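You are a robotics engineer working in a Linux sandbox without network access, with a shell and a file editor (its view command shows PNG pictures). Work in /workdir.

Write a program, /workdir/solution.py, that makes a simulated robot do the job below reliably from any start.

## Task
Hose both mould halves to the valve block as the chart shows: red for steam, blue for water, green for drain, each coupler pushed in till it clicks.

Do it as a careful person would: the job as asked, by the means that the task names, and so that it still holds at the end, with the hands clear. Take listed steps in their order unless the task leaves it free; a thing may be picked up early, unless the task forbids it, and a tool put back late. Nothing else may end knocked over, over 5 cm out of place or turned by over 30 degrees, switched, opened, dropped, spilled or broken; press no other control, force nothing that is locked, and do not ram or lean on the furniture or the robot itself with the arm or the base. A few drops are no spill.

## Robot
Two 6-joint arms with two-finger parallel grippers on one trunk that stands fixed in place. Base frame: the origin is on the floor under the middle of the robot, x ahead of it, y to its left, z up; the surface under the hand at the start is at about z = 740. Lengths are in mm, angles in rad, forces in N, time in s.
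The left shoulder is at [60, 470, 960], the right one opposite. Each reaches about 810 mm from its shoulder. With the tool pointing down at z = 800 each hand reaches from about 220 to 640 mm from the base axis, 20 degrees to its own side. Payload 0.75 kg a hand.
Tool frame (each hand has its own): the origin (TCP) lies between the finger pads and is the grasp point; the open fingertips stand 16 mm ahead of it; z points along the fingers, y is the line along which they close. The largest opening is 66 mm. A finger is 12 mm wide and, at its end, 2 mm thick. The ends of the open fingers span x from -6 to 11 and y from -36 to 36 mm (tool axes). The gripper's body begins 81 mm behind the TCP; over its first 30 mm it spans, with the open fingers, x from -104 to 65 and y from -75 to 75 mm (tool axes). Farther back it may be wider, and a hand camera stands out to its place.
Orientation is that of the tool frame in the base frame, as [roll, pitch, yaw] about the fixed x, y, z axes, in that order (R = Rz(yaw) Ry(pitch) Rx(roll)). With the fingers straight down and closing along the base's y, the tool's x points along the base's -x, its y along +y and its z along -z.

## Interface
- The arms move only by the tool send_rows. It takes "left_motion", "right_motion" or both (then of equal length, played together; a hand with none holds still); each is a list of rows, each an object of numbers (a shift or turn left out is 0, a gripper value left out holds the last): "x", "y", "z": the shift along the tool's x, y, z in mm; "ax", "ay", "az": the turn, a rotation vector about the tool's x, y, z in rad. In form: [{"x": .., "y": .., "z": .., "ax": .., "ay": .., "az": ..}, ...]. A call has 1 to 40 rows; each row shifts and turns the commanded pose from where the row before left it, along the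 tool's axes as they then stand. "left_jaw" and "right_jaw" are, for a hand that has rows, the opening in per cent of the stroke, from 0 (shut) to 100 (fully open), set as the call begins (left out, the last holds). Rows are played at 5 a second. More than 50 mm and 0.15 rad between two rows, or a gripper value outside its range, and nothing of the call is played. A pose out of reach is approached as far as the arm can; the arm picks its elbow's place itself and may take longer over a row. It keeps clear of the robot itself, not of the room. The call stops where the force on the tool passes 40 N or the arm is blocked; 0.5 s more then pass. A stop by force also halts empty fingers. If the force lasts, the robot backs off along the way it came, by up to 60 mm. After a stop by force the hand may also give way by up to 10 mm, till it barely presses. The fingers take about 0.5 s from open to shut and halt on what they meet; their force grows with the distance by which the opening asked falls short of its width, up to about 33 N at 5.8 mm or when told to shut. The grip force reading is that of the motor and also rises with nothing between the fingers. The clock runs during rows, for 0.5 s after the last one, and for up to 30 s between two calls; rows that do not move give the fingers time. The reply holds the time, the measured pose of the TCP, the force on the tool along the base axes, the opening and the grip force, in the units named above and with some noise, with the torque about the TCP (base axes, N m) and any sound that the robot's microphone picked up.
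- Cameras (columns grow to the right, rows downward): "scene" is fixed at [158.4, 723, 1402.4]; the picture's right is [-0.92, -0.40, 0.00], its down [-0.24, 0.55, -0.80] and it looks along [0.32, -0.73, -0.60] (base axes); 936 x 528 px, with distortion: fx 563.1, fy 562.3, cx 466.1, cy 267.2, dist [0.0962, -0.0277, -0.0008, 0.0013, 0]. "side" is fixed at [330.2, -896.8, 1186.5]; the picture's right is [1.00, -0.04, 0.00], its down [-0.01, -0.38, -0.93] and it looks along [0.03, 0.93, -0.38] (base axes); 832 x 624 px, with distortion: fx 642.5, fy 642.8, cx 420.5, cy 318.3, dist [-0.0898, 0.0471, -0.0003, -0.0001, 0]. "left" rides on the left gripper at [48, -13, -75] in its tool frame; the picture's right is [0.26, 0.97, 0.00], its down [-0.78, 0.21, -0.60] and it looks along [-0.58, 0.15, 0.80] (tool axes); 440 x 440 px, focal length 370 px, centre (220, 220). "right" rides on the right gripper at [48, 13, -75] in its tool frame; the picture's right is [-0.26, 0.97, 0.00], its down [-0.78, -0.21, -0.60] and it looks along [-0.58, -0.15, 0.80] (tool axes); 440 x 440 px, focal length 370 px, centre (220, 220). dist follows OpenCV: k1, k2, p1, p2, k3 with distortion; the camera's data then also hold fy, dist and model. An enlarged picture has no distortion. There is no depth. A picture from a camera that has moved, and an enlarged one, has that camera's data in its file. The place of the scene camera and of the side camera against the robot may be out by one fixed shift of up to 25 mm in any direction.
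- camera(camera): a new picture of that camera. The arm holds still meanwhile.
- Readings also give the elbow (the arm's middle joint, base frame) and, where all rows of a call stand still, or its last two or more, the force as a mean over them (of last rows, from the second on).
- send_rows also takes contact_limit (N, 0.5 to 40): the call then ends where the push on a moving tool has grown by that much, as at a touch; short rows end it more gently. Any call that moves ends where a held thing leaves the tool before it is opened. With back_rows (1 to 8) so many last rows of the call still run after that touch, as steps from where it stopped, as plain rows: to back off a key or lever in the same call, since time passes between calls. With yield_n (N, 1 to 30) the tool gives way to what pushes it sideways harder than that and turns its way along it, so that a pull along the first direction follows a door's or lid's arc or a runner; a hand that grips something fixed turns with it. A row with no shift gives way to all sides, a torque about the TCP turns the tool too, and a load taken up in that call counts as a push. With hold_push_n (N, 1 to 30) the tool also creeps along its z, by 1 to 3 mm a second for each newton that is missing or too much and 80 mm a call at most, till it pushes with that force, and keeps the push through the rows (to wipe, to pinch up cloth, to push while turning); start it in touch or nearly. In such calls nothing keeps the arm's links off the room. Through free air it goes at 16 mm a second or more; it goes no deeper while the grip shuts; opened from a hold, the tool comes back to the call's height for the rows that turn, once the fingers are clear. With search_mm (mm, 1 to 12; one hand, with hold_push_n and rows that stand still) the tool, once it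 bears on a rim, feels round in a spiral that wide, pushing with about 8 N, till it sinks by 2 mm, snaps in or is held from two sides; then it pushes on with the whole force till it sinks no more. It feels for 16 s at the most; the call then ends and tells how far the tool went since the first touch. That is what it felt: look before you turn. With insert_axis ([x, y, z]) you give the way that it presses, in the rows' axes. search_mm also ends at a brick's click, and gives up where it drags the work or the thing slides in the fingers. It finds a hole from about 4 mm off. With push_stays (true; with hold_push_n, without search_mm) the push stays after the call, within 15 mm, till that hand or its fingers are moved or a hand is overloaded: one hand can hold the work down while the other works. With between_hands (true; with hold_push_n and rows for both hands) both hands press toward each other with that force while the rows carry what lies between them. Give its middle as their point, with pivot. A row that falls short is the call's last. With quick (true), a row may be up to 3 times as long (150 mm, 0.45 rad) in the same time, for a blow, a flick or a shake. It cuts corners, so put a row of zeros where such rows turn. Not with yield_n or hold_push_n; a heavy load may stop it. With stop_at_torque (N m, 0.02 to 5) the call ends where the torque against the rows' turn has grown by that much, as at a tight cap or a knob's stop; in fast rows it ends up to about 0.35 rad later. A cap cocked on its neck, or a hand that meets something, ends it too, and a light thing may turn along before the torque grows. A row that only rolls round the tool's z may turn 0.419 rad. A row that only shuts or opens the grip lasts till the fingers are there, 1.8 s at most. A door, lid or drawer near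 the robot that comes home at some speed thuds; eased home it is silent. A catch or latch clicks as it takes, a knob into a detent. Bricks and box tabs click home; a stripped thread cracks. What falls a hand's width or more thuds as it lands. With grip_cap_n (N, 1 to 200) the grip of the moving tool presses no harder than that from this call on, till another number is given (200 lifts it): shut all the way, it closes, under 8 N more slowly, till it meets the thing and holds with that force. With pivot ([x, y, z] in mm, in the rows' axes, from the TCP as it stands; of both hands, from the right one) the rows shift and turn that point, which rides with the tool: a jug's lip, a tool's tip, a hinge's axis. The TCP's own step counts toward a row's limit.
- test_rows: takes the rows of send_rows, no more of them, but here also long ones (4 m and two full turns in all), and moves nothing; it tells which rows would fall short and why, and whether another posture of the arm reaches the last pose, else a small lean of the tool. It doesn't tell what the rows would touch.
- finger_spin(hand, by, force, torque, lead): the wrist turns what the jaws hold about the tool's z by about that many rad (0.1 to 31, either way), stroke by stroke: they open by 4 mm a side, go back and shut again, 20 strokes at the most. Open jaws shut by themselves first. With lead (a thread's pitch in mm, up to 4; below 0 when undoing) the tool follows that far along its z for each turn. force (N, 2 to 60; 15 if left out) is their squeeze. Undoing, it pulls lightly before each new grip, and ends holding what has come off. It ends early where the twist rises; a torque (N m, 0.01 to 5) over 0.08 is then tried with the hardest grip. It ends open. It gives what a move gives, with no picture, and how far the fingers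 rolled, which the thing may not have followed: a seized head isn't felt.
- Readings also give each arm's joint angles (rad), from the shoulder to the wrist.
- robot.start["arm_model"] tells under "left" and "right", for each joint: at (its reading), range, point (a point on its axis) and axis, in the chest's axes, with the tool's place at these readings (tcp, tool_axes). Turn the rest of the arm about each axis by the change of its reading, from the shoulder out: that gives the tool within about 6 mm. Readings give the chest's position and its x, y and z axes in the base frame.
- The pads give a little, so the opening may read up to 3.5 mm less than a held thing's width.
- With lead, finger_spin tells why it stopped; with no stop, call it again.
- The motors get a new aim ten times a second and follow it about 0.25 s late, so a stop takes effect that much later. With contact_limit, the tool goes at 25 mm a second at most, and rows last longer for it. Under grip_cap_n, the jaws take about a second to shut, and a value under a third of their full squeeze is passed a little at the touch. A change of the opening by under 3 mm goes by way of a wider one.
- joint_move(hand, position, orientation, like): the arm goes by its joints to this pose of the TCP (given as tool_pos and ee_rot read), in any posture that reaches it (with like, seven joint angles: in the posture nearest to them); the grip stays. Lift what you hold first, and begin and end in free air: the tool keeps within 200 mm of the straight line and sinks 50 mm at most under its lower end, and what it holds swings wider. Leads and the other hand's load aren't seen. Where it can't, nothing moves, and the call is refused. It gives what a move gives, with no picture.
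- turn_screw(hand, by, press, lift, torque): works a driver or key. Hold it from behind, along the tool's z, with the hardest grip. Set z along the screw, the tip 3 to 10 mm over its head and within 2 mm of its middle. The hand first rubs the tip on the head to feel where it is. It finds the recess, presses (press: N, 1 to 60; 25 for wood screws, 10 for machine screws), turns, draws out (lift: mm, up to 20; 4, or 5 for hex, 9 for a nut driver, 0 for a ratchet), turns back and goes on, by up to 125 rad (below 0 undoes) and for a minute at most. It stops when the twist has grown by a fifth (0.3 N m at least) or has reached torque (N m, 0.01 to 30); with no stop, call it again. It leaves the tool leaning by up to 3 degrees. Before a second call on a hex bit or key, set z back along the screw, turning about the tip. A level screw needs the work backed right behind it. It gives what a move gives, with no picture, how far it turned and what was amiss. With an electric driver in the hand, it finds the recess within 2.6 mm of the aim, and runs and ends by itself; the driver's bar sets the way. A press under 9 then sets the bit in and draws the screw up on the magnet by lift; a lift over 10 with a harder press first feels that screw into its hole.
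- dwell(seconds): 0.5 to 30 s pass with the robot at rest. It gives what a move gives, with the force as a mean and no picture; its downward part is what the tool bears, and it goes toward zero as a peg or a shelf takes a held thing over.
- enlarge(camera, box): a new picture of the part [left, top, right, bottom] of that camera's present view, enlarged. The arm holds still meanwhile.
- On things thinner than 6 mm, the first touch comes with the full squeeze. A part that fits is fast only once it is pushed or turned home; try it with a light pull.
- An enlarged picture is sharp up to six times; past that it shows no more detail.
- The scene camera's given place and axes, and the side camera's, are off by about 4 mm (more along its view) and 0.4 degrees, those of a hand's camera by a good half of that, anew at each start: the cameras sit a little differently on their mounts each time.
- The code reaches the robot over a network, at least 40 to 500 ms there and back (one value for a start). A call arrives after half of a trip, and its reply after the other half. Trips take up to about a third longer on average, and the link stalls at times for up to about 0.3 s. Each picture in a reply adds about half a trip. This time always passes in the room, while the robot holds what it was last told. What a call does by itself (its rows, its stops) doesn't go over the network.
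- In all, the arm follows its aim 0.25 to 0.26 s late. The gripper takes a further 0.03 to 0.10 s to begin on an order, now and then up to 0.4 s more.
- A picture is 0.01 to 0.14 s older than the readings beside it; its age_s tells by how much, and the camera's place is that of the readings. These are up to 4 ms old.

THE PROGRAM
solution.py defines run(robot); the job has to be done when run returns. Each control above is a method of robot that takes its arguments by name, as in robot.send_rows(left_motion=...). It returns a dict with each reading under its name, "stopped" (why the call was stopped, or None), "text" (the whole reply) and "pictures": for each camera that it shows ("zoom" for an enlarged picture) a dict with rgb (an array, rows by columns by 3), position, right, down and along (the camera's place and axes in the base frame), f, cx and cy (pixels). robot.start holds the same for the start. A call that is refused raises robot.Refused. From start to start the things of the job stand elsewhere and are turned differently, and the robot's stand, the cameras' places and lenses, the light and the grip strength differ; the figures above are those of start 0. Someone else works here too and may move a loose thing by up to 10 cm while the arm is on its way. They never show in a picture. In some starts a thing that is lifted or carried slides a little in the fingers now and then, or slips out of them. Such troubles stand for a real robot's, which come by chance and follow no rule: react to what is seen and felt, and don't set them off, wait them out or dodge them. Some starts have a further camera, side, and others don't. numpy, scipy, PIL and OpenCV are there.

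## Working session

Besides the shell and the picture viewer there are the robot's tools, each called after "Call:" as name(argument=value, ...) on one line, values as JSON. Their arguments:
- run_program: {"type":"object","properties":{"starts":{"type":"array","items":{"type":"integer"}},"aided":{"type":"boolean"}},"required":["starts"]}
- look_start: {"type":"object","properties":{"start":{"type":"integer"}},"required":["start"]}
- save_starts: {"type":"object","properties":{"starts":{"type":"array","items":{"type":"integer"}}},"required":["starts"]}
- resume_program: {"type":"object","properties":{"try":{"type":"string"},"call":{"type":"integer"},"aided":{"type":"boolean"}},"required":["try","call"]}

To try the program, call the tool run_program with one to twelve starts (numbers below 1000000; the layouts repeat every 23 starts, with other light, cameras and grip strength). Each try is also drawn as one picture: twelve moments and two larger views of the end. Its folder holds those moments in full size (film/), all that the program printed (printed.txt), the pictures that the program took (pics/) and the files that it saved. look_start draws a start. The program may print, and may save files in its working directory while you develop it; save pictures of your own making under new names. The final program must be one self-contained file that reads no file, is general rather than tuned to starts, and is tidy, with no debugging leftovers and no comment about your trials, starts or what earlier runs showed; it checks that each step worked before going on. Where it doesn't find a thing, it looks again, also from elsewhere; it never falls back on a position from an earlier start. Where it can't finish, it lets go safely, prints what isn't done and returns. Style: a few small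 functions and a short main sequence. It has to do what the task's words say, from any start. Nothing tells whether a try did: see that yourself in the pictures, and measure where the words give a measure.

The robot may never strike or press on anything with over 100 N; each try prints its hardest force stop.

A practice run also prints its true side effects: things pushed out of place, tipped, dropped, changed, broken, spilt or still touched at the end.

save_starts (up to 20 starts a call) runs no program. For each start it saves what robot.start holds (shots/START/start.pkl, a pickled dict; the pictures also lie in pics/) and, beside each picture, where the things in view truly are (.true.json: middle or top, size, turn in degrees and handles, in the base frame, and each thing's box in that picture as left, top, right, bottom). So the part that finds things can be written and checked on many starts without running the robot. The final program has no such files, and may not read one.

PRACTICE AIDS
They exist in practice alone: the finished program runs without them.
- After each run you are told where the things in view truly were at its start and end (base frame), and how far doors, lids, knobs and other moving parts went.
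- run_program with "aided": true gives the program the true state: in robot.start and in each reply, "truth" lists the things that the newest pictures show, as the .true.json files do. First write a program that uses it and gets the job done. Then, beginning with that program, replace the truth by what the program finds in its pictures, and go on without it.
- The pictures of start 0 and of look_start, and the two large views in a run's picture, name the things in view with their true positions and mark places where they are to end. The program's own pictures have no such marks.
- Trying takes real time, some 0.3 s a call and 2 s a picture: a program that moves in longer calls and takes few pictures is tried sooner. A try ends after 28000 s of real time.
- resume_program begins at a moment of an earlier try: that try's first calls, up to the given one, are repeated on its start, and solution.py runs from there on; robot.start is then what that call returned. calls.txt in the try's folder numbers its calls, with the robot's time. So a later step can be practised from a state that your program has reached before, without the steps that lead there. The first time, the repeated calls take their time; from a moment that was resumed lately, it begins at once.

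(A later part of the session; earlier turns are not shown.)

```bash
cd /workdir && ls && ls src w runs && cat build.sh && wc -l src/* && cat src/a_core.py
```

```text
__pycache__
build.sh
pics
runs
shots
solution.py
src
start0
w
runs:
003_start0
004_start0
005_start0
005_start5
006_start0
007_start0
008_start0
009_start0
010_start0
011_start0
012_start0
013_start0
013_start1
013_start18
013_start23
013_start7
014_start0
014_start1
014_start13
014_start5
014_start8
015_start0
015_start1
015_start10
015_start2
015_start3
015_start4
015_start5
015_start6
015_start7
015_start8
016_start20
016_start3
016_start5
016_start7
017_start3
018_start3

src:
a_core.py
b_bench.py
c_skills.py
d_main.py
debug.py
x_exp.py

w:
a.jpg
a.png
b.jpg
base.py
c1.py
c2.py
c3.py
c4.py
c5.py
det.py
e1.py
e2.py
e3.py
e4.py
e5.py
e6.py
e7.py
e8.py
ev.py
kin.py
kin0.py
lay.png
lay.py
m0.jpg
m0.py
m12.jpg
m18.jpg
m6.jpg
mock
mock.py
mont.py
obs0.pkl
obs1.pkl
obs18.pkl
obs23.pkl
obs7.pkl
s.jpg
s2.jpg
sheet.py
src_014
src_015
t1.py
t2.py
t5.py
t6.py
vis.py
#!/bin/bash
cd /workdir
if [ "$1" = final ]; then cat src/a_core.py src/b_bench.py src/c_skills.py src/d_main.py | grep -v '#D$' > solution.py
else cat src/debug.py src/a_core.py src/b_bench.py src/c_skills.py src/d_main.py > solution.py; fi
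python3 -m py_compile solution.py && wc -l solution.py
  460 src/a_core.py
   87 src/b_bench.py
  466 src/c_skills.py
   53 src/d_main.py
   27 src/debug.py
   25 src/x_exp.py
 1118 total
"""Hose both mould halves to the valve block, colour to colour, each coupler pushed in till it clicks.

The row of ports serves as a calibration target for both arms and their cameras. All poses are
4 x 4 matrices in the true base frame; lengths are in mm, angles in rad, forces in N.
"""
from collections import namedtuple
from contextlib import suppress

import cv2
import numpy as np
from scipy import ndimage
from scipy.optimize import least_squares
from scipy.spatial.transform import Rotation

UP = np.array([0., 0., 1.])
TABLE = 740.
AXIS_Z = TABLE + 9.5                 # height of a lying coupler's axis
HOSE_Z = TABLE + 5.
PORT_Z = TABLE + 40.
OWN, PLAIN, RED, BLUE, GREEN, BRASS, UNSEEN = range(-1, 6)
COLOUR_NAMES = {RED: 'red', BLUE: 'blue', GREEN: 'green'}
HUES = np.array([[0, 0, 0], [.82, -.41, -.41], [-.62, -.15, .77], [-.68, .73, -.05], [.56, .23, -.79]])

# The twelve ports from left to right: mould A, valves to A, valves to B, mould B.
PORT_ALONG = np.array([310, 260, 210, 118, 72, 26, -26, -72, -118, -210, -260, -310.])
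PORT_COLOUR = np.array([RED, BLUE, GREEN] * 4)
PORT_BLOCK = np.array([0] * 3 + [1] * 6 + [2] * 3)
GROUP_NAMES = ('mould A', 'valve to A', 'valve to B', 'mould B')
DISC_RADIUS = 15.5
HOSE_ORDER = ((0, 3), (1, 4), (7, 10), (8, 11), (2, 5), (6, 9))    # the two ports of each hose

# A coupler is measured along its axis from the middle of its colour band.
TIP = 35.5
NIPPLE = 15.
TAIL = 22.
HOSE_LENGTH = 385.
PACE = 7.                            # between the points of a traced hose

STIFFNESS = np.array([100., 350., 390., 50., 140., 10.])   # of the joints, N m / rad
REACH = 585.                         # from shoulder to wrist, with the elbow still bent
WRIST = 200.                         # from wrist to TCP

PAD = np.array([0., 0., 8.])         # middle of the grip, in the hand's frame
CHANCE = np.random.default_rng(0)
STILL = [{'x': 0.}]                  # a row that does not move

Part = namedtuple('Part', 'colour at axis quality')


class Trouble(Exception):
    """A step did not work and has to be begun anew."""


# ---------------------------------------------------------------- geometry

def unit(v):
    return v / np.linalg.norm(v, axis=-1, keepdims=True)


def norm(v):
    return np.linalg.norm(v, axis=-1)


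def direction(yaw, tilt=0.):
    return np.stack([np.cos(yaw) * np.cos(tilt), np.sin(yaw) * np.cos(tilt), np.sin(tilt) + 0 * yaw], -1)


def bearing(v):
    return np.arctan2(v[..., 1], v[..., 0])


def across(axis):
    """The level direction to the left of an axis, and the one above it."""
    left = unit(np.cross(UP, axis))
    return left, np.cross(axis, left)


def grid(*ranges):
    return np.stack(np.meshgrid(*ranges, indexing='ij'), -1).reshape(-1, len(ranges))


def pose(position, axes):
    T = np.eye(4)
    T[:3, :3], T[:3, 3] = axes, position
    return T


def shifted(T, by):
    return pose(T[:3, 3] + by, T[:3, :3])


def backed(T, by):
    """The hand drawn back along its fingers."""
    return shifted(T, -by * T[:3, 2])


def turn(rotvec):
    return Rotation.from_rotvec(rotvec).as_matrix()


def difference(T, start):
    """Shift and rotation vector that lead from one pose to another."""
    spin = Rotation.from_matrix(T[..., :3, :3] @ np.swapaxes(start[..., :3, :3], -1, -2))
    return np.concatenate([T[..., :3, 3] - start[..., :3, 3], spin.as_rotvec()], -1)


def hand_axes(axis, pitch=0., roll=0.):
    """Fingers down astride an axis and looking along it, then leaning back and to the right."""
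    left, up = across(axis)
    return turn(roll * axis) @ turn(-pitch * left) @ np.column_stack([-axis, left, -up])


# ---------------------------------------------------------------- pictures

class View:
    """A hand picture with its pixels sorted by colour."""

    def __init__(self, arm, picture):
        self.arm, self.q = arm, arm.q
        self.f, self.centre = picture['f'], np.array([picture['cx'], picture['cy']]) - .5
        self.rgb = picture['rgb']  #D
        self.image = cv2.GaussianBlur(picture['rgb'].astype(np.float32), (0, 0), .9) / np.float32(arm.white)
        lifted = self.image + .04
        a, b = np.log(lifted[..., 0] / lifted[..., 1]), np.log(lifted[..., 2] / lifted[..., 1])
        self.label = np.select(
            [lifted.max(2) < .17, (a > .33) & (b > .05 - .5 * a) & (b > -.3), (b > .25) & (a < -.1),
             (a < -.25) & (b < .05), (b < -.3) & (a > -.05)], [PLAIN, RED, BLUE, GREEN, BRASS], PLAIN).astype(np.uint8)
        self.place()

    def place(self):
        T = self.arm.camera_pose(self.q)
        self.eye, self.axes = T[:3, 3], T[:3, :3]

    def pixel(self, points):
        seen = (points - self.eye) @ self.axes
        return seen[..., :2] / np.maximum(seen[..., 2:], 1) * self.f + self.centre

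    def ray(self, pixels):
        flat = (pixels - self.centre) / self.f
        return unit(np.concatenate([flat, np.ones_like(flat[..., :1])], -1) @ self.axes.T)

    def on_level(self, pixels, z):
        ray = self.ray(pixels)
        return self.eye + ray * (z - self.eye[2]) / np.minimum(ray[..., 2:], -1e-3)

    def colours(self, pixels):
        return ndimage.map_coordinates(self.label, [pixels[..., 1], pixels[..., 0]], order=0, cval=UNSEEN)

    def blank(self, start, end, radius):
        """Leave a rod out of the sorted pixels."""
        ends = self.pixel(np.array([start, end])).astype(int).tolist()
        cv2.line(self.label, *ends, UNSEEN, int(2 * radius * self.f / norm(end - self.eye)) + 1)

    def edges(self, pixels, normals, inner, outer, reach):
        """Where the colour turns from inner to outer along each normal, and whether it does."""
        steps = np.linspace(-reach, reach, 2 * int(max(8, 2 * reach)) + 1)
        lines = pixels[:, None] + steps[:, None] * normals[:, None]
        hue = unit(HUES[inner] - HUES[outer])
        profile = sum(hue[:, k, None] * ndimage.map_coordinates(self.image[..., k], [lines[..., 1], lines[..., 0]], order=1)
                      for k in range(3))
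        slope = -np.gradient(profile, steps, axis=1)
        peak, top = slope.argmax(1), slope.max(1)
        weight = np.maximum(slope - .6 * top[:, None], 0) * (abs(steps - steps[peak, None]) < 3)
        found = pixels + normals * (weight @ steps / (weight.sum(1) + 1e-9))[:, None]
        good = (top > .008) & (peak > 0) & (peak < len(steps) - 1) & (abs(found - len(self.label) / 2) < len(self.label) / 2 - 4).all(1)
        return found, good & (self.colours(found - 3 * normals) == inner) & (self.colours(found + 3 * normals) == outer)


def surface(at, axis, eye, along, around, radius):
    """Points and normals on round parts; `around` runs from -1 to 1 over the side that the eye sees."""
    at, axis = at[..., None, :], axis[..., None, :]
    left, up = across(axis)
    x, y = ((eye - at) * up).sum(-1), ((eye - at) * left).sum(-1)
    angle = np.arctan2(y, x) + around * np.arccos(np.minimum(radius / np.hypot(x, y), .9))
    normal = np.cos(angle)[..., None] * up + np.sin(angle)[..., None] * left
    return at + along[:, None] * axis + radius[:, None] * normal, normal


# Outline points of a coupler: along, around, radius, outward way along the axis (0 on the flanks),
# inner and outer colour.
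COUPLER_OUTLINE = np.array(
    [(s, t, 9.5, way, inner, outer) for t in np.linspace(-.8, .8, 17)
     for s, way, inner, outer in ((-4.5, -1, OWN, BRASS), (4.5, 1, OWN, BRASS), (19., 1, BRASS, PLAIN))]
    + [(s, t, 9.5, 0, OWN, PLAIN) for t in (-1, 1) for s in np.linspace(-3, 3, 5)]
    + [(s, t, 9.5, 0, BRASS, PLAIN) for t in (-1, 1) for s in np.linspace(9.5, 17, 6)]
    + [(s, t, 9.35, 0, BRASS, PLAIN) for t in (-1, 1) for s in (-6.5, -5.5, 5.5, 6.8)]).T

# What a coupler looks like: along, around, radius, colour, weight (below 0 where it must not show).
COUPLER_PATTERN = np.array(
    [(s, t, 9.4, colour, weight) for t in np.linspace(-.66, .66, 5) for s, colour, weight in
     ((-2, OWN, .033), (2, OWN, .033), (-6.5, BRASS, .02), (7.5, BRASS, .028), (12, BRASS, .028), (16.5, BRASS, .028))]
    + [(s, t, 5., OWN, .025) for t in (-.4, 0, .4) for s in (-28, -35)]
    + [(s, t, 14., colour, -.04) for t in (-1, 1) for s, colour in ((-2, OWN), (2, OWN), (7, BRASS), (15, BRASS))]
    + [(24, t, 8., BRASS, -.03) for t in (-.7, 0, .7)]).T


def coupler_outline(colour, at, axis, eye):
    along, around, radius, way, inner, outer = COUPLER_OUTLINE
    points, normal = surface(at, axis, eye, along, around, radius)
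    rim = way[:, None] != 0
    return (points, np.where(rim, np.cross(axis, normal), axis), np.where(rim, way[:, None] * axis, normal),
            np.where(inner == OWN, colour, inner).astype(int), outer.astype(int))


def disc_outline(colour, at, axis, eye):
    left, up = across(axis)
    angle = np.linspace(0, 2 * np.pi, 72, endpoint=False)[:, None]
    normal = np.cos(angle) * up + np.sin(angle) * left
    return at + DISC_RADIUS * normal, np.cross(axis, normal), normal, np.full(72, colour), np.zeros(72, int)


def fit(view, outline, part, depth_spread, tilt_spread, yaw_spread=.4, reaches=(4, 2.5, 1)):
    """Move a part till its outline lies on the picture's edges; quality is the share that does."""
    ray = unit(part.at - view.eye)
    basis = np.array([*across(ray), ray])
    scale = view.f / norm(part.at - view.eye)
    angles = np.array([np.arctan2(part.axis[1], part.axis[0]), np.arcsin(part.axis[2])])
    prior = (.1 / np.array([10, 10, depth_spread, yaw_spread, tilt_spread])) ** 2

    def model(x):
        return outline(part.colour, part.at + x[:3] @ basis, direction(*angles + x[3:]), view.eye)

    def misfit(x):
        return ((view.pixel(model(x)[0]) - found) * normals).sum(1)[good] / scale

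    x = np.zeros(5)
    for reach in reaches:
        points, tangent, outward, inner, outer = model(x)
        pixels = view.pixel(points)
        normals = unit(view.pixel(points + .1 * tangent) - pixels)[:, ::-1] * [1, -1]
        normals *= np.sign(((view.pixel(points + .1 * outward) - pixels) * normals).sum(1))[:, None]
        found, good = view.edges(pixels, normals, inner, outer, max(2.5, reach * scale))
        if good.sum() < 10:
            return part._replace(quality=0.)
        error = misfit(x)
        slope = np.array([misfit(x + 1e-4 * e) - error for e in np.eye(5)]).T / 1e-4
        step = np.zeros(5)
        for width in np.array([8, 4, 2, 1, 1, 1]) * (.1 * reach + .05):
            weight = 1 / (1 + ((error + slope @ step) / width) ** 2)
            step = -np.linalg.solve(slope.T * weight @ slope + np.diag(prior), slope.T * weight @ error + prior * x)
        x = x + step
    quality = (abs(misfit(x)) < max(.3, .8 / scale)).sum() / len(good)
    view.__dict__.setdefault('fits', []).append((view.pixel(model(x)[0]), found, good, misfit(x)))  #D
    return Part(part.colour, part.at + x[:3] @ basis, direction(*angles + x[3:]), quality)


def likeness(view, at, axis):
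    """How much each pose looks like a red, a blue and a green coupler; what other hoses hide counts a little."""
    along, around, radius, wanted, weight = COUPLER_PATTERN
    seen = view.colours(view.pixel(surface(at, axis, view.eye, along, around, radius)[0]))
    return np.stack([(seen == np.where(wanted == OWN, colour, wanted)) @ weight
                     + ~np.isin(seen, (PLAIN, BRASS, colour)) @ np.maximum(.4 * weight, 0) for colour in COLOUR_NAMES], -1)


def find_discs(view):
    """Ports: colour discs round a dark hole."""
    for colour in COLOUR_NAMES:
        contours, tree = cv2.findContours(np.uint8(view.label == colour), cv2.RETR_CCOMP, cv2.CHAIN_APPROX_NONE)
        for hole, (_, _, _, parent) in zip(contours, tree[0] if contours else []):
            if parent < 0 or len(hole) < 8 or not .04 < cv2.contourArea(hole) / cv2.contourArea(contours[parent]) < .3:
                continue
            ray = view.ray(hole[:, 0].mean(0))
            depth = view.f * DISC_RADIUS / cv2.minEnclosingCircle(contours[parent])[1]
            guess = Part(colour, view.eye + ray * depth / (ray @ view.axes[:, 2]), direction(0), 0)
            disc = fit(view, disc_outline, guess, 30, .1, .2)
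            if disc.quality > .8 and abs(disc.at[2] - PORT_Z) < 60:
                yield disc


def likeliest(view, colour, at, axes):
    """The middle of those poses that look most like a coupler of this colour."""
    scores = likeness(view, at, axes)[:, colour - RED]
    weight = np.maximum(scores - scores.max() + .06, 0)
    return Part(colour, weight @ at / weight.sum(), unit(weight @ axes), scores.max())


def find_couplers(view, level=AXIS_Z):
    """Couplers at about this height: a colour band between brass, the longer piece towards the nipple."""
    pixels = np.dstack(np.indices(view.label.shape)[::-1])
    pixel_size = norm(view.on_level(pixels, level) - view.eye) / view.f
    near = [cv2.distanceTransform(np.uint8(~np.isin(view.label, colours)), cv2.DIST_L2, 3) * pixel_size < 8
            for colours in (BRASS, list(COLOUR_NAMES))]
    spots = np.unique((view.on_level(pixels[near[0] & near[1] & (pixel_size < 1.6)], level)[:, :2] / 3).round(), axis=0) * 3
    yaws = np.tile(np.arange(0, 2 * np.pi, np.pi / 12), len(spots))
    at = np.repeat(np.column_stack([spots, np.full(len(spots), level)]), 24, 0)
    scores, found = likeness(view, at, direction(yaws)), []
    nudges = grid(np.arange(-3, 4), np.arange(-3, 4), [0], np.arange(-.3, .31, .075))
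    while len(scores) and scores.max() > .42:
        best, colour = np.unravel_index(scores.argmax(), scores.shape)
        guess = likeliest(view, colour + RED, at[best] + nudges[:, :3], direction(yaws[best] + nudges[:, 3]))
        part = fit(view, coupler_outline, guess, 10, .15)
        if part.quality < .5:
            part = fit(view, coupler_outline, guess, .03, .002, .02, (2, 1))
        score = max(guess.quality, likeness(view, part.at, part.axis)[colour])
        view.__dict__.setdefault('notes', []).append((guess, scores.max(), part, score))  #D
        if score > max(.58, .9 - part.quality):
            found.append(part)
        scores[norm(at + 5 * direction(yaws) - guess.at - 5 * guess.axis) < 16] = 0
    return found


def trace(view, part):
    """The first two thirds of the hose behind a coupler, followed under other hoses too."""
    inside = cv2.distanceTransform(np.uint8(view.label == part.colour), cv2.DIST_L2, 3)
    start = view.on_level(view.pixel(part.at - TAIL * part.axis), HOSE_Z)
    paths = (start + np.outer((-4, 0, 4), across(part.axis)[0]))[:, None]
    yaws, scores = np.full(3, bearing(-part.axis)), np.zeros(3)
    for _ in range(int(.67 * HOSE_LENGTH / PACE)):
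        parent, bend = np.repeat(np.arange(len(paths)), 9), np.tile(np.linspace(-.4, .4, 9), len(paths))
        yaws = yaws[parent] + bend
        ends = paths[parent, -1] + PACE * direction(yaws)
        pixels = view.pixel(ends)
        middle = np.minimum(ndimage.map_coordinates(inside, pixels.T[::-1], order=1) / 5, 1)
        scores = scores[parent] + middle - .7 * (view.colours(pixels) == PLAIN) - 3 * bend ** 2
        best = np.argsort(-scores)
        best = best[np.sort(np.unique((np.c_[ends, 14 * yaws][best] / 2).round(), axis=0, return_index=True)[1])[:300]]
        paths, yaws, scores = np.concatenate([paths[parent], ends[:, None]], 1)[best], yaws[best], scores[best]
    lost = np.convolve(np.isin(view.colours(view.pixel(paths[0])), (PLAIN, UNSEEN)), np.ones(3))[2:] == 3
    return paths[0][:np.r_[lost, True].argmax()]


def clutter(view, part, T, half_width):
    """Share of the fingers' room in which other hoses or couplers show."""
    points = grid(np.linspace(-9, 9, 5), np.linspace(-half_width, half_width, 9), (16, 4, -8, -20)) @ T[:3, :3].T + T[:3, 3]
    seen = view.colours(view.pixel(points))
    own = abs(unit(np.cross(points - view.eye, part.axis)) @ (part.at - view.eye)) < 12
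    return ((seen != PLAIN) & ~(own & np.isin(seen, (part.colour, BRASS)))).mean()


# ---------------------------------------------------------------- arms

class Arm:
    """One arm: `q` are its joint readings, `aim` what it was told, `errors` its calibration."""

    def __init__(self, robot, side):
        self.robot, self.side = robot, side
        self.sign = 1 if side == 'left' else -1
        model = robot.start['arm_model'][side]
        self.used = [j for j, (low, high) in enumerate(model['range']) if high > low]
        self.rest = np.array(model['at'])[self.used]
        chest = np.array(robot.start['chest position']).round()
        points = np.array(model['point'])[self.used] + chest
        self.shoulder = points[1]
        self.twists = []
        for axis, point in zip(unit(np.array(model['axis'])[self.used]), points):
            spin = np.cross(np.eye(3), axis)
            self.twists.append(np.block([[spin, -spin @ point[:, None]], [np.zeros(4)]]))
        self.home = pose(model['tcp'] + chest, Rotation.from_matrix(np.transpose(model['tool_axes'])).as_matrix())
        self.errors = np.zeros(12)       # joint offsets, then shift and turn of the camera on its mount
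        self.note(robot.start)
        self.aim = self.q
        picture = robot.start['pictures'][side]
        self.mount = np.linalg.inv(self.forward(self.q)) @ self.picture_pose(picture)
        near = picture['rgb'][:140].reshape(-1, 3).astype(float)
        self.white = np.median(near[near.sum(1) >= np.median(near.sum(1))], 0)
        self.way = np.zeros(6)           # which way each joint last went
        self.drag = np.full(6, .008)     # how far it trails its aim from friction
        self.sag = np.zeros(6)           # and from everything else
        self.held = None                 # the coupler in the fingers, in the hand's frame
        self.parked = False

    @staticmethod
    def picture_pose(picture):
        axes = np.transpose([picture['right'], picture['down'], picture['along']])
        return pose(picture['position'], Rotation.from_matrix(axes).as_matrix())

    def forward(self, q):
        T = self.home
        for j in reversed(range(6)):
            angle, twist = (q - self.rest)[..., j, None, None], self.twists[j]
            T = (np.eye(4) + np.sin(angle) * twist + (1 - np.cos(angle)) * (twist @ twist)) @ T
        return T

    def jacobian(self, q):
        return difference(self.forward(q + 1e-5 * np.eye(6)), self.forward(q)).T / 1e-5

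    def inverse(self, T, q):
        for _ in range(40):
            step = np.linalg.solve(self.jacobian(q), difference(T, self.forward(q)))
            q = q + step / max(1, abs(step).max() / .3)
            if abs(step).max() < 1e-5:
                break
        return q

    def stretch(self, T):
        return norm(T[:3, 3] - WRIST * T[:3, 2] - self.shoulder)

    def joints_for(self, T):
        """The readings at which the hand truly has this pose, or comes nearest to it."""
        out = T[:3, 3] - WRIST * T[:3, 2] - self.shoulder
        T = shifted(T, unit(out) * min(0, REACH + 12 - norm(out)))
        q = self.rest.copy()
        q[0] = -np.arctan2(out[1], out[0])
        q[5] = q[0] + np.arctan2(-T[1, 0], -T[0, 0])
        q = self.inverse(T, q) - self.errors[:6]
        q[5] = np.clip((q[5] + np.pi) % (2 * np.pi) - np.pi, -3, 3)
        return q

    @property
    def hand(self):
        return self.forward(self.q + self.errors[:6])

    def camera_pose(self, q, errors=None):
        errors = self.errors if errors is None else errors
        return self.forward(q + errors[:6]) @ self.mount @ pose(errors[6:9], turn(errors[9:]))

    def note(self, reply):
        read = pose(reply[self.side + '_tool_pos'], Rotation.from_euler('xyz', reply[self.side + '_ee_rot']).as_matrix())
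        self.q = self.inverse(read, np.array(reply[self.side + '_joint angles'])[self.used])
        self.width = reply[self.side + '_width']

    def look(self):
        picture = self.robot.camera(camera=self.side)['pictures'][self.side]
        self.q = self.inverse(self.picture_pose(picture) @ np.linalg.inv(self.mount), self.q)
        return View(self, picture)

    def rows_to(self, goal, step):
        """Rows that turn all joints evenly to these angles, which become the aim."""
        def steps(count):
            path = self.forward(np.linspace(self.aim, goal, count + 1))
            return difference(np.linalg.inv(path[:-1]) @ path[1:], np.eye(4))

        fine = 30 * steps(30)
        rows = steps(int(max(norm(fine[:, :3]).max() / step, norm(fine[:, 3:]).max() / .14)) + 1)
        self.aim = goal
        return [dict(zip(('x', 'y', 'z', 'ax', 'ay', 'az'), row.tolist())) for row in rows]

    def send(self, rows, jaw=None):
        options = {} if jaw is None else {self.side + '_jaw': min(100., jaw / .66)}
        for first in range(0, len(rows), 40):
            reply = self.robot.send_rows(**{self.side + '_motion': rows[first:first + 40]}, **options)
            self.note(reply)
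            log_reply(self, reply)  #D
            if reply['stopped']:
                self.aim = self.q
                break
        self.parked = False
        return reply

    def move(self, *poses, step=45., jaw=None, before=0, after=0):
        """Through these poses, aiming ahead by as much as the joints trail; returns how far the hand is short."""
        rows, goal, way = STILL * before, self.q, self.way
        for T in poses:
            start, goal = goal, self.joints_for(T)
            self.way = np.where(abs(goal - start) > .001, np.sign(goal - start), self.way)
            rows += self.rows_to(goal + self.sag + self.way * self.drag, step)
        reply = self.send(rows + STILL * after, jaw)
        log_move(self, poses[-1], start, goal, way)  #D
        if self.held and self.width < 12:
            self.held = None
            raise Trouble('the coupler slipped out of the fingers')
        if reply['stopped']:
            raise Trouble('the move was stopped: %s' % reply['stopped'])
        surprise = goal - self.q
        self.drag = np.clip(self.drag + .1 * surprise * self.way * (self.way == -way) * (abs(goal - start) > .03), .002, .02)
        self.sag = np.clip(self.aim - self.q - self.way * self.drag, -.045, .045)
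        return (self.forward(goal) - self.forward(self.q))[:3, 3]

    def grip(self, jaw, rows=1):
        self.send(STILL * rows, jaw)
```

```bash
cd /workdir && cat src/b_bench.py src/debug.py src/d_main.py
```

```text
# ---------------------------------------------------------------- the row of ports

def port_places(layout):
    """Middles and inward axes of the ports; layout is the row's x, y, yaw and each mould's departure from it."""
    x, y, yaw = (layout[:3] + np.array([layout[3:6], [0, 0, 0], layout[6:9]]))[PORT_BLOCK].T
    middle = np.array([260., 0, -260])[PORT_BLOCK]
    left = np.column_stack([-np.sin(yaw), np.cos(yaw), 0 * yaw])
    places = (np.column_stack([x, y, np.full(12, PORT_Z)]) + middle[:, None] * direction(layout[2] + np.pi / 2)
              + (PORT_ALONG - middle)[:, None] * left)
    return places, np.cross(left, UP)


class Row:
    """The ports as seen so far; fitting them to all sightings also calibrates the arms."""

    ARM_SPREAD = np.r_[np.radians([1.5, .4, .6, 3.5, 2, 2.5]), 3, 3, 4, np.radians([.3, .3, .3])]
    LAYOUT_SPREAD = np.array([100, 100, .3, 2, 2, .01, 2, 2, .01])

    def __init__(self, arms):
        self.arms, self.sightings, self.layout = arms, [], None
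        self.plugged = set()

    def add(self, view):
        for disc in find_discs(view):
            self.sightings.append((view.arm, view.q, disc.colour, (disc.at - view.eye) @ view.axes))

    def seen_at(self):
        return np.array([(arm.camera_pose(q) @ np.r_[seen, 1])[:3] for arm, q, _, seen in self.sightings])

    def match(self, layout, points):
        colours = np.array([s[2] for s in self.sightings])
        gaps = norm(points[:, None] - port_places(layout)[0]) + 1e3 * (colours[:, None] != PORT_COLOUR)
        return gaps.argmin(1), gaps.min(1)

    def first_guess(self):
        points = self.seen_at()
        guesses = [np.r_[np.median(points[:, 0]), y, yaw, np.zeros(6)] for y in range(-400, 400, 10) for yaw in (-.3, -.15, 0, .15, .3)]
        return min(guesses, key=lambda g: np.minimum(self.match(g, points)[1], 100).sum())

    def solve(self, tolerance):
        ports, gaps = self.match(self.layout, self.seen_at())
        owner = np.array([self.arms.index(s[0]) for s in self.sightings])
        q, seen = np.array([s[1] for s in self.sightings]), np.array([s[3] for s in self.sightings])
        spread = np.r_[self.ARM_SPREAD, self.ARM_SPREAD, self.LAYOUT_SPREAD]
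        expected = np.r_[np.zeros(24), self.layout[:3], np.zeros(6)]

        def misfit(x):
            places, errors = port_places(x[24:])[0], []
            for k, arm in enumerate(self.arms):
                use = (owner == k) & (gaps < tolerance)
                cameras = arm.camera_pose(q[use], x[12 * k:12 * k + 12])
                model = np.einsum('nk,nkj->nj', places[ports[use]] - cameras[:, :3, 3], cameras[:, :3, :3])
                ratio = seen[use, 2:] / model[:, 2:]
                errors += [((model * ratio - seen[use])[:, :2] / (.15 + .001 * seen[use, 2:])).ravel(), (ratio.ravel() - 1) / .015]
            errors = np.concatenate(errors)
            return np.r_[errors / (1 + (errors * 4 / tolerance) ** 2) ** .25, (x - expected) / spread]

        x = least_squares(misfit, np.r_[self.arms[0].errors, self.arms[1].errors, self.layout], x_scale=spread, max_nfev=20, xtol=1e-4).x
        self.arms[0].errors, self.arms[1].errors, self.layout = x[:12], x[12:24], x[24:]
        self.places, self.axes = port_places(self.layout)

    def refit(self):
        """Returns which ports have been seen where the fit has them."""
        if len(self.sightings) < 6:
            return set()
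        if self.layout is None:
            self.layout = self.first_guess()
            self.solve(100)
        self.solve(30)
        self.solve(8)
        ports, gaps = self.match(self.layout, self.seen_at())
        return set(ports[gaps < 12])

    def local(self, points):
        """Coordinates into the face, to the left of the row's middle, and above the floor."""
        return (points - [*self.layout[:2], 0]) @ turn(self.layout[2] * UP)

    def place(self, into, left):
        return turn(self.layout[2] * UP) @ [into, left, AXIS_Z] + [*self.layout[:2], 0]

    def intrusion(self, points):
        """How deep any of these points is in the moulds or the valve block."""
        into, left, z = self.local(points).T
        top = TABLE + np.where(abs(left) < 150, 113, 93)
        return max(0, np.minimum.reduce([into + 2, 353 - abs(left), top - z]).max())
import numpy as np, cv2, time, json
np.set_printoptions(precision=2, suppress=True, linewidth=250)
_log = open('log.txt', 'w'); _moves = open('moves.jsonl', 'w'); _n = [0]
def _s(x):
    if isinstance(x, tuple) and hasattr(x, 'quality'): return '<%s %s %s q%.2f>' % (' RBG'[x.colour], np.round(x.at, 1), np.round(x.axis, 2).tolist(), x.quality)
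    if isinstance(x, list): return '[' + ', '.join(map(_s, x)) + ']'
    if isinstance(x, float): return '%.2f' % x
    return str(x)
def log(*a): print(*map(_s, a), file=_log, flush=True)
def log_reply(arm, r):
    known = ('t:', 'left_', 'right_', 'chest', 'left joints', 'right joints', 'stops so')
    arm.last = r
    log(arm.side[0], 't', r['t'], 'at', arm.hand[:3, 3].round(1), 'lag', ((arm.aim - arm.q) * 1e3).round().astype(int), 'F', np.array(r[arm.side + '_force']), 'w', arm.width, *[l for l in r['text'].split('\n') if not l.startswith(known)])
def log_move(arm, T, start, goal, way):
    d = difference(arm.hand, T)
    log('   off', d[:3].round(1), np.degrees(d[3:]).round(1))
    print(json.dumps(dict(side=arm.side, t=arm.last['t'], held=bool(arm.held), stopped=bool(arm.last['stopped']), **{k: np.round(v, 5).tolist() for k, v in dict(start=start, goal=goal, q=arm.q, aim=arm.aim, way0=way, way=arm.way, drag=arm.drag, sag=arm.sag, off=d).items()})), file=_moves, flush=True)
def keep(view, tag, parts=(), path=()):
    im = np.ascontiguousarray(view.rgb[:, :, ::-1])
    for p in parts:
        if p is None: continue
        a0, a1 = view.pixel(np.array([p.at, p.at + 35.5 * p.axis])).astype(int).tolist()
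        cv2.line(im, a0, a1, (255, 255, 255), 1); cv2.circle(im, a0, 3, (255, 255, 255), -1)
    for q in path: cv2.circle(im, view.pixel(q).round().astype(int).tolist(), 1, (255, 255, 255), -1)
    _n[0] += 1; cv2.imwrite('k%03d_%s.jpg' % (_n[0], tag), im); log('PIC', _n[0], tag)
def snap(arm):
    _n[0] += 1; cv2.imwrite('k%03d_scene.jpg' % _n[0], np.ascontiguousarray(arm.robot.camera(camera='scene')['pictures']['scene']['rgb'][:, :, ::-1])); log('PIC', _n[0], 'scene')


# ---------------------------------------------------------------- the job

def connect_end(row, hoses, hose):
    """Take one free coupler of the hose to its port, or to a place from where that can be done."""
    def whim():
        return CHANCE.uniform(0, .06 * hose.failures)

    found = look_for(row, hoses, hose)
    hose.spot = np.mean([part.at for part, _ in found], 0)
    job, view = hover(row, plan(row, [(part, port, cost + 10 * whim()) for part, port, cost in choose_ports(row, hose, found)]))
    arm = job.arm
    try:
        pick(row, job, view, whim)
        if job.direct:
            seat(row, arm, job.port)
            row.plugged.add(job.port)
            hose.open.remove(job.port)
            hose.spot, hose.failures = row.place(-100, PORT_ALONG[list(hose.ports)].mean()), 0
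            log('DONE', job.port)  #D
        else:
            put_down(row, arm, hose, 500)
            hose.failures += 1
    except Trouble as trouble:
        log('TROUBLE', trouble)  #D
        hose.spot = (hose.spot + arm.hand[:3, 3]) / 2 * [1, 1, 0] + AXIS_Z * UP
        if arm.held:
            put_down(row, arm, hose, 40)
        raise
    finally:
        let_go(arm)


def run(robot):
    row = Row([Arm(robot, 'left'), Arm(robot, 'right')])
    hoses = find_hoses(row, survey(row))
    for _ in range(24):
        waiting = [hose for hose in hoses if hose.open and hose.failures < 8]
        if not waiting:
            break
        hose = min(waiting, key=lambda hose: hose.failures // 4)
        try:
            connect_end(row, hoses, hose)
        except Trouble as trouble:
            hose.failures += 1
            log('FAILED', hose.open, trouble)  #D
            print(hose.open, str(trouble)[:32], end='; ')  #D
    for arm in row.arms:
        with suppress(Trouble):
            park([arm])
    for port in sorted(set(range(12)) - row.plugged):
        print('Not done: %s at %s.' % (COLOUR_NAMES[PORT_COLOUR[port]], GROUP_NAMES[port // 3]))
```

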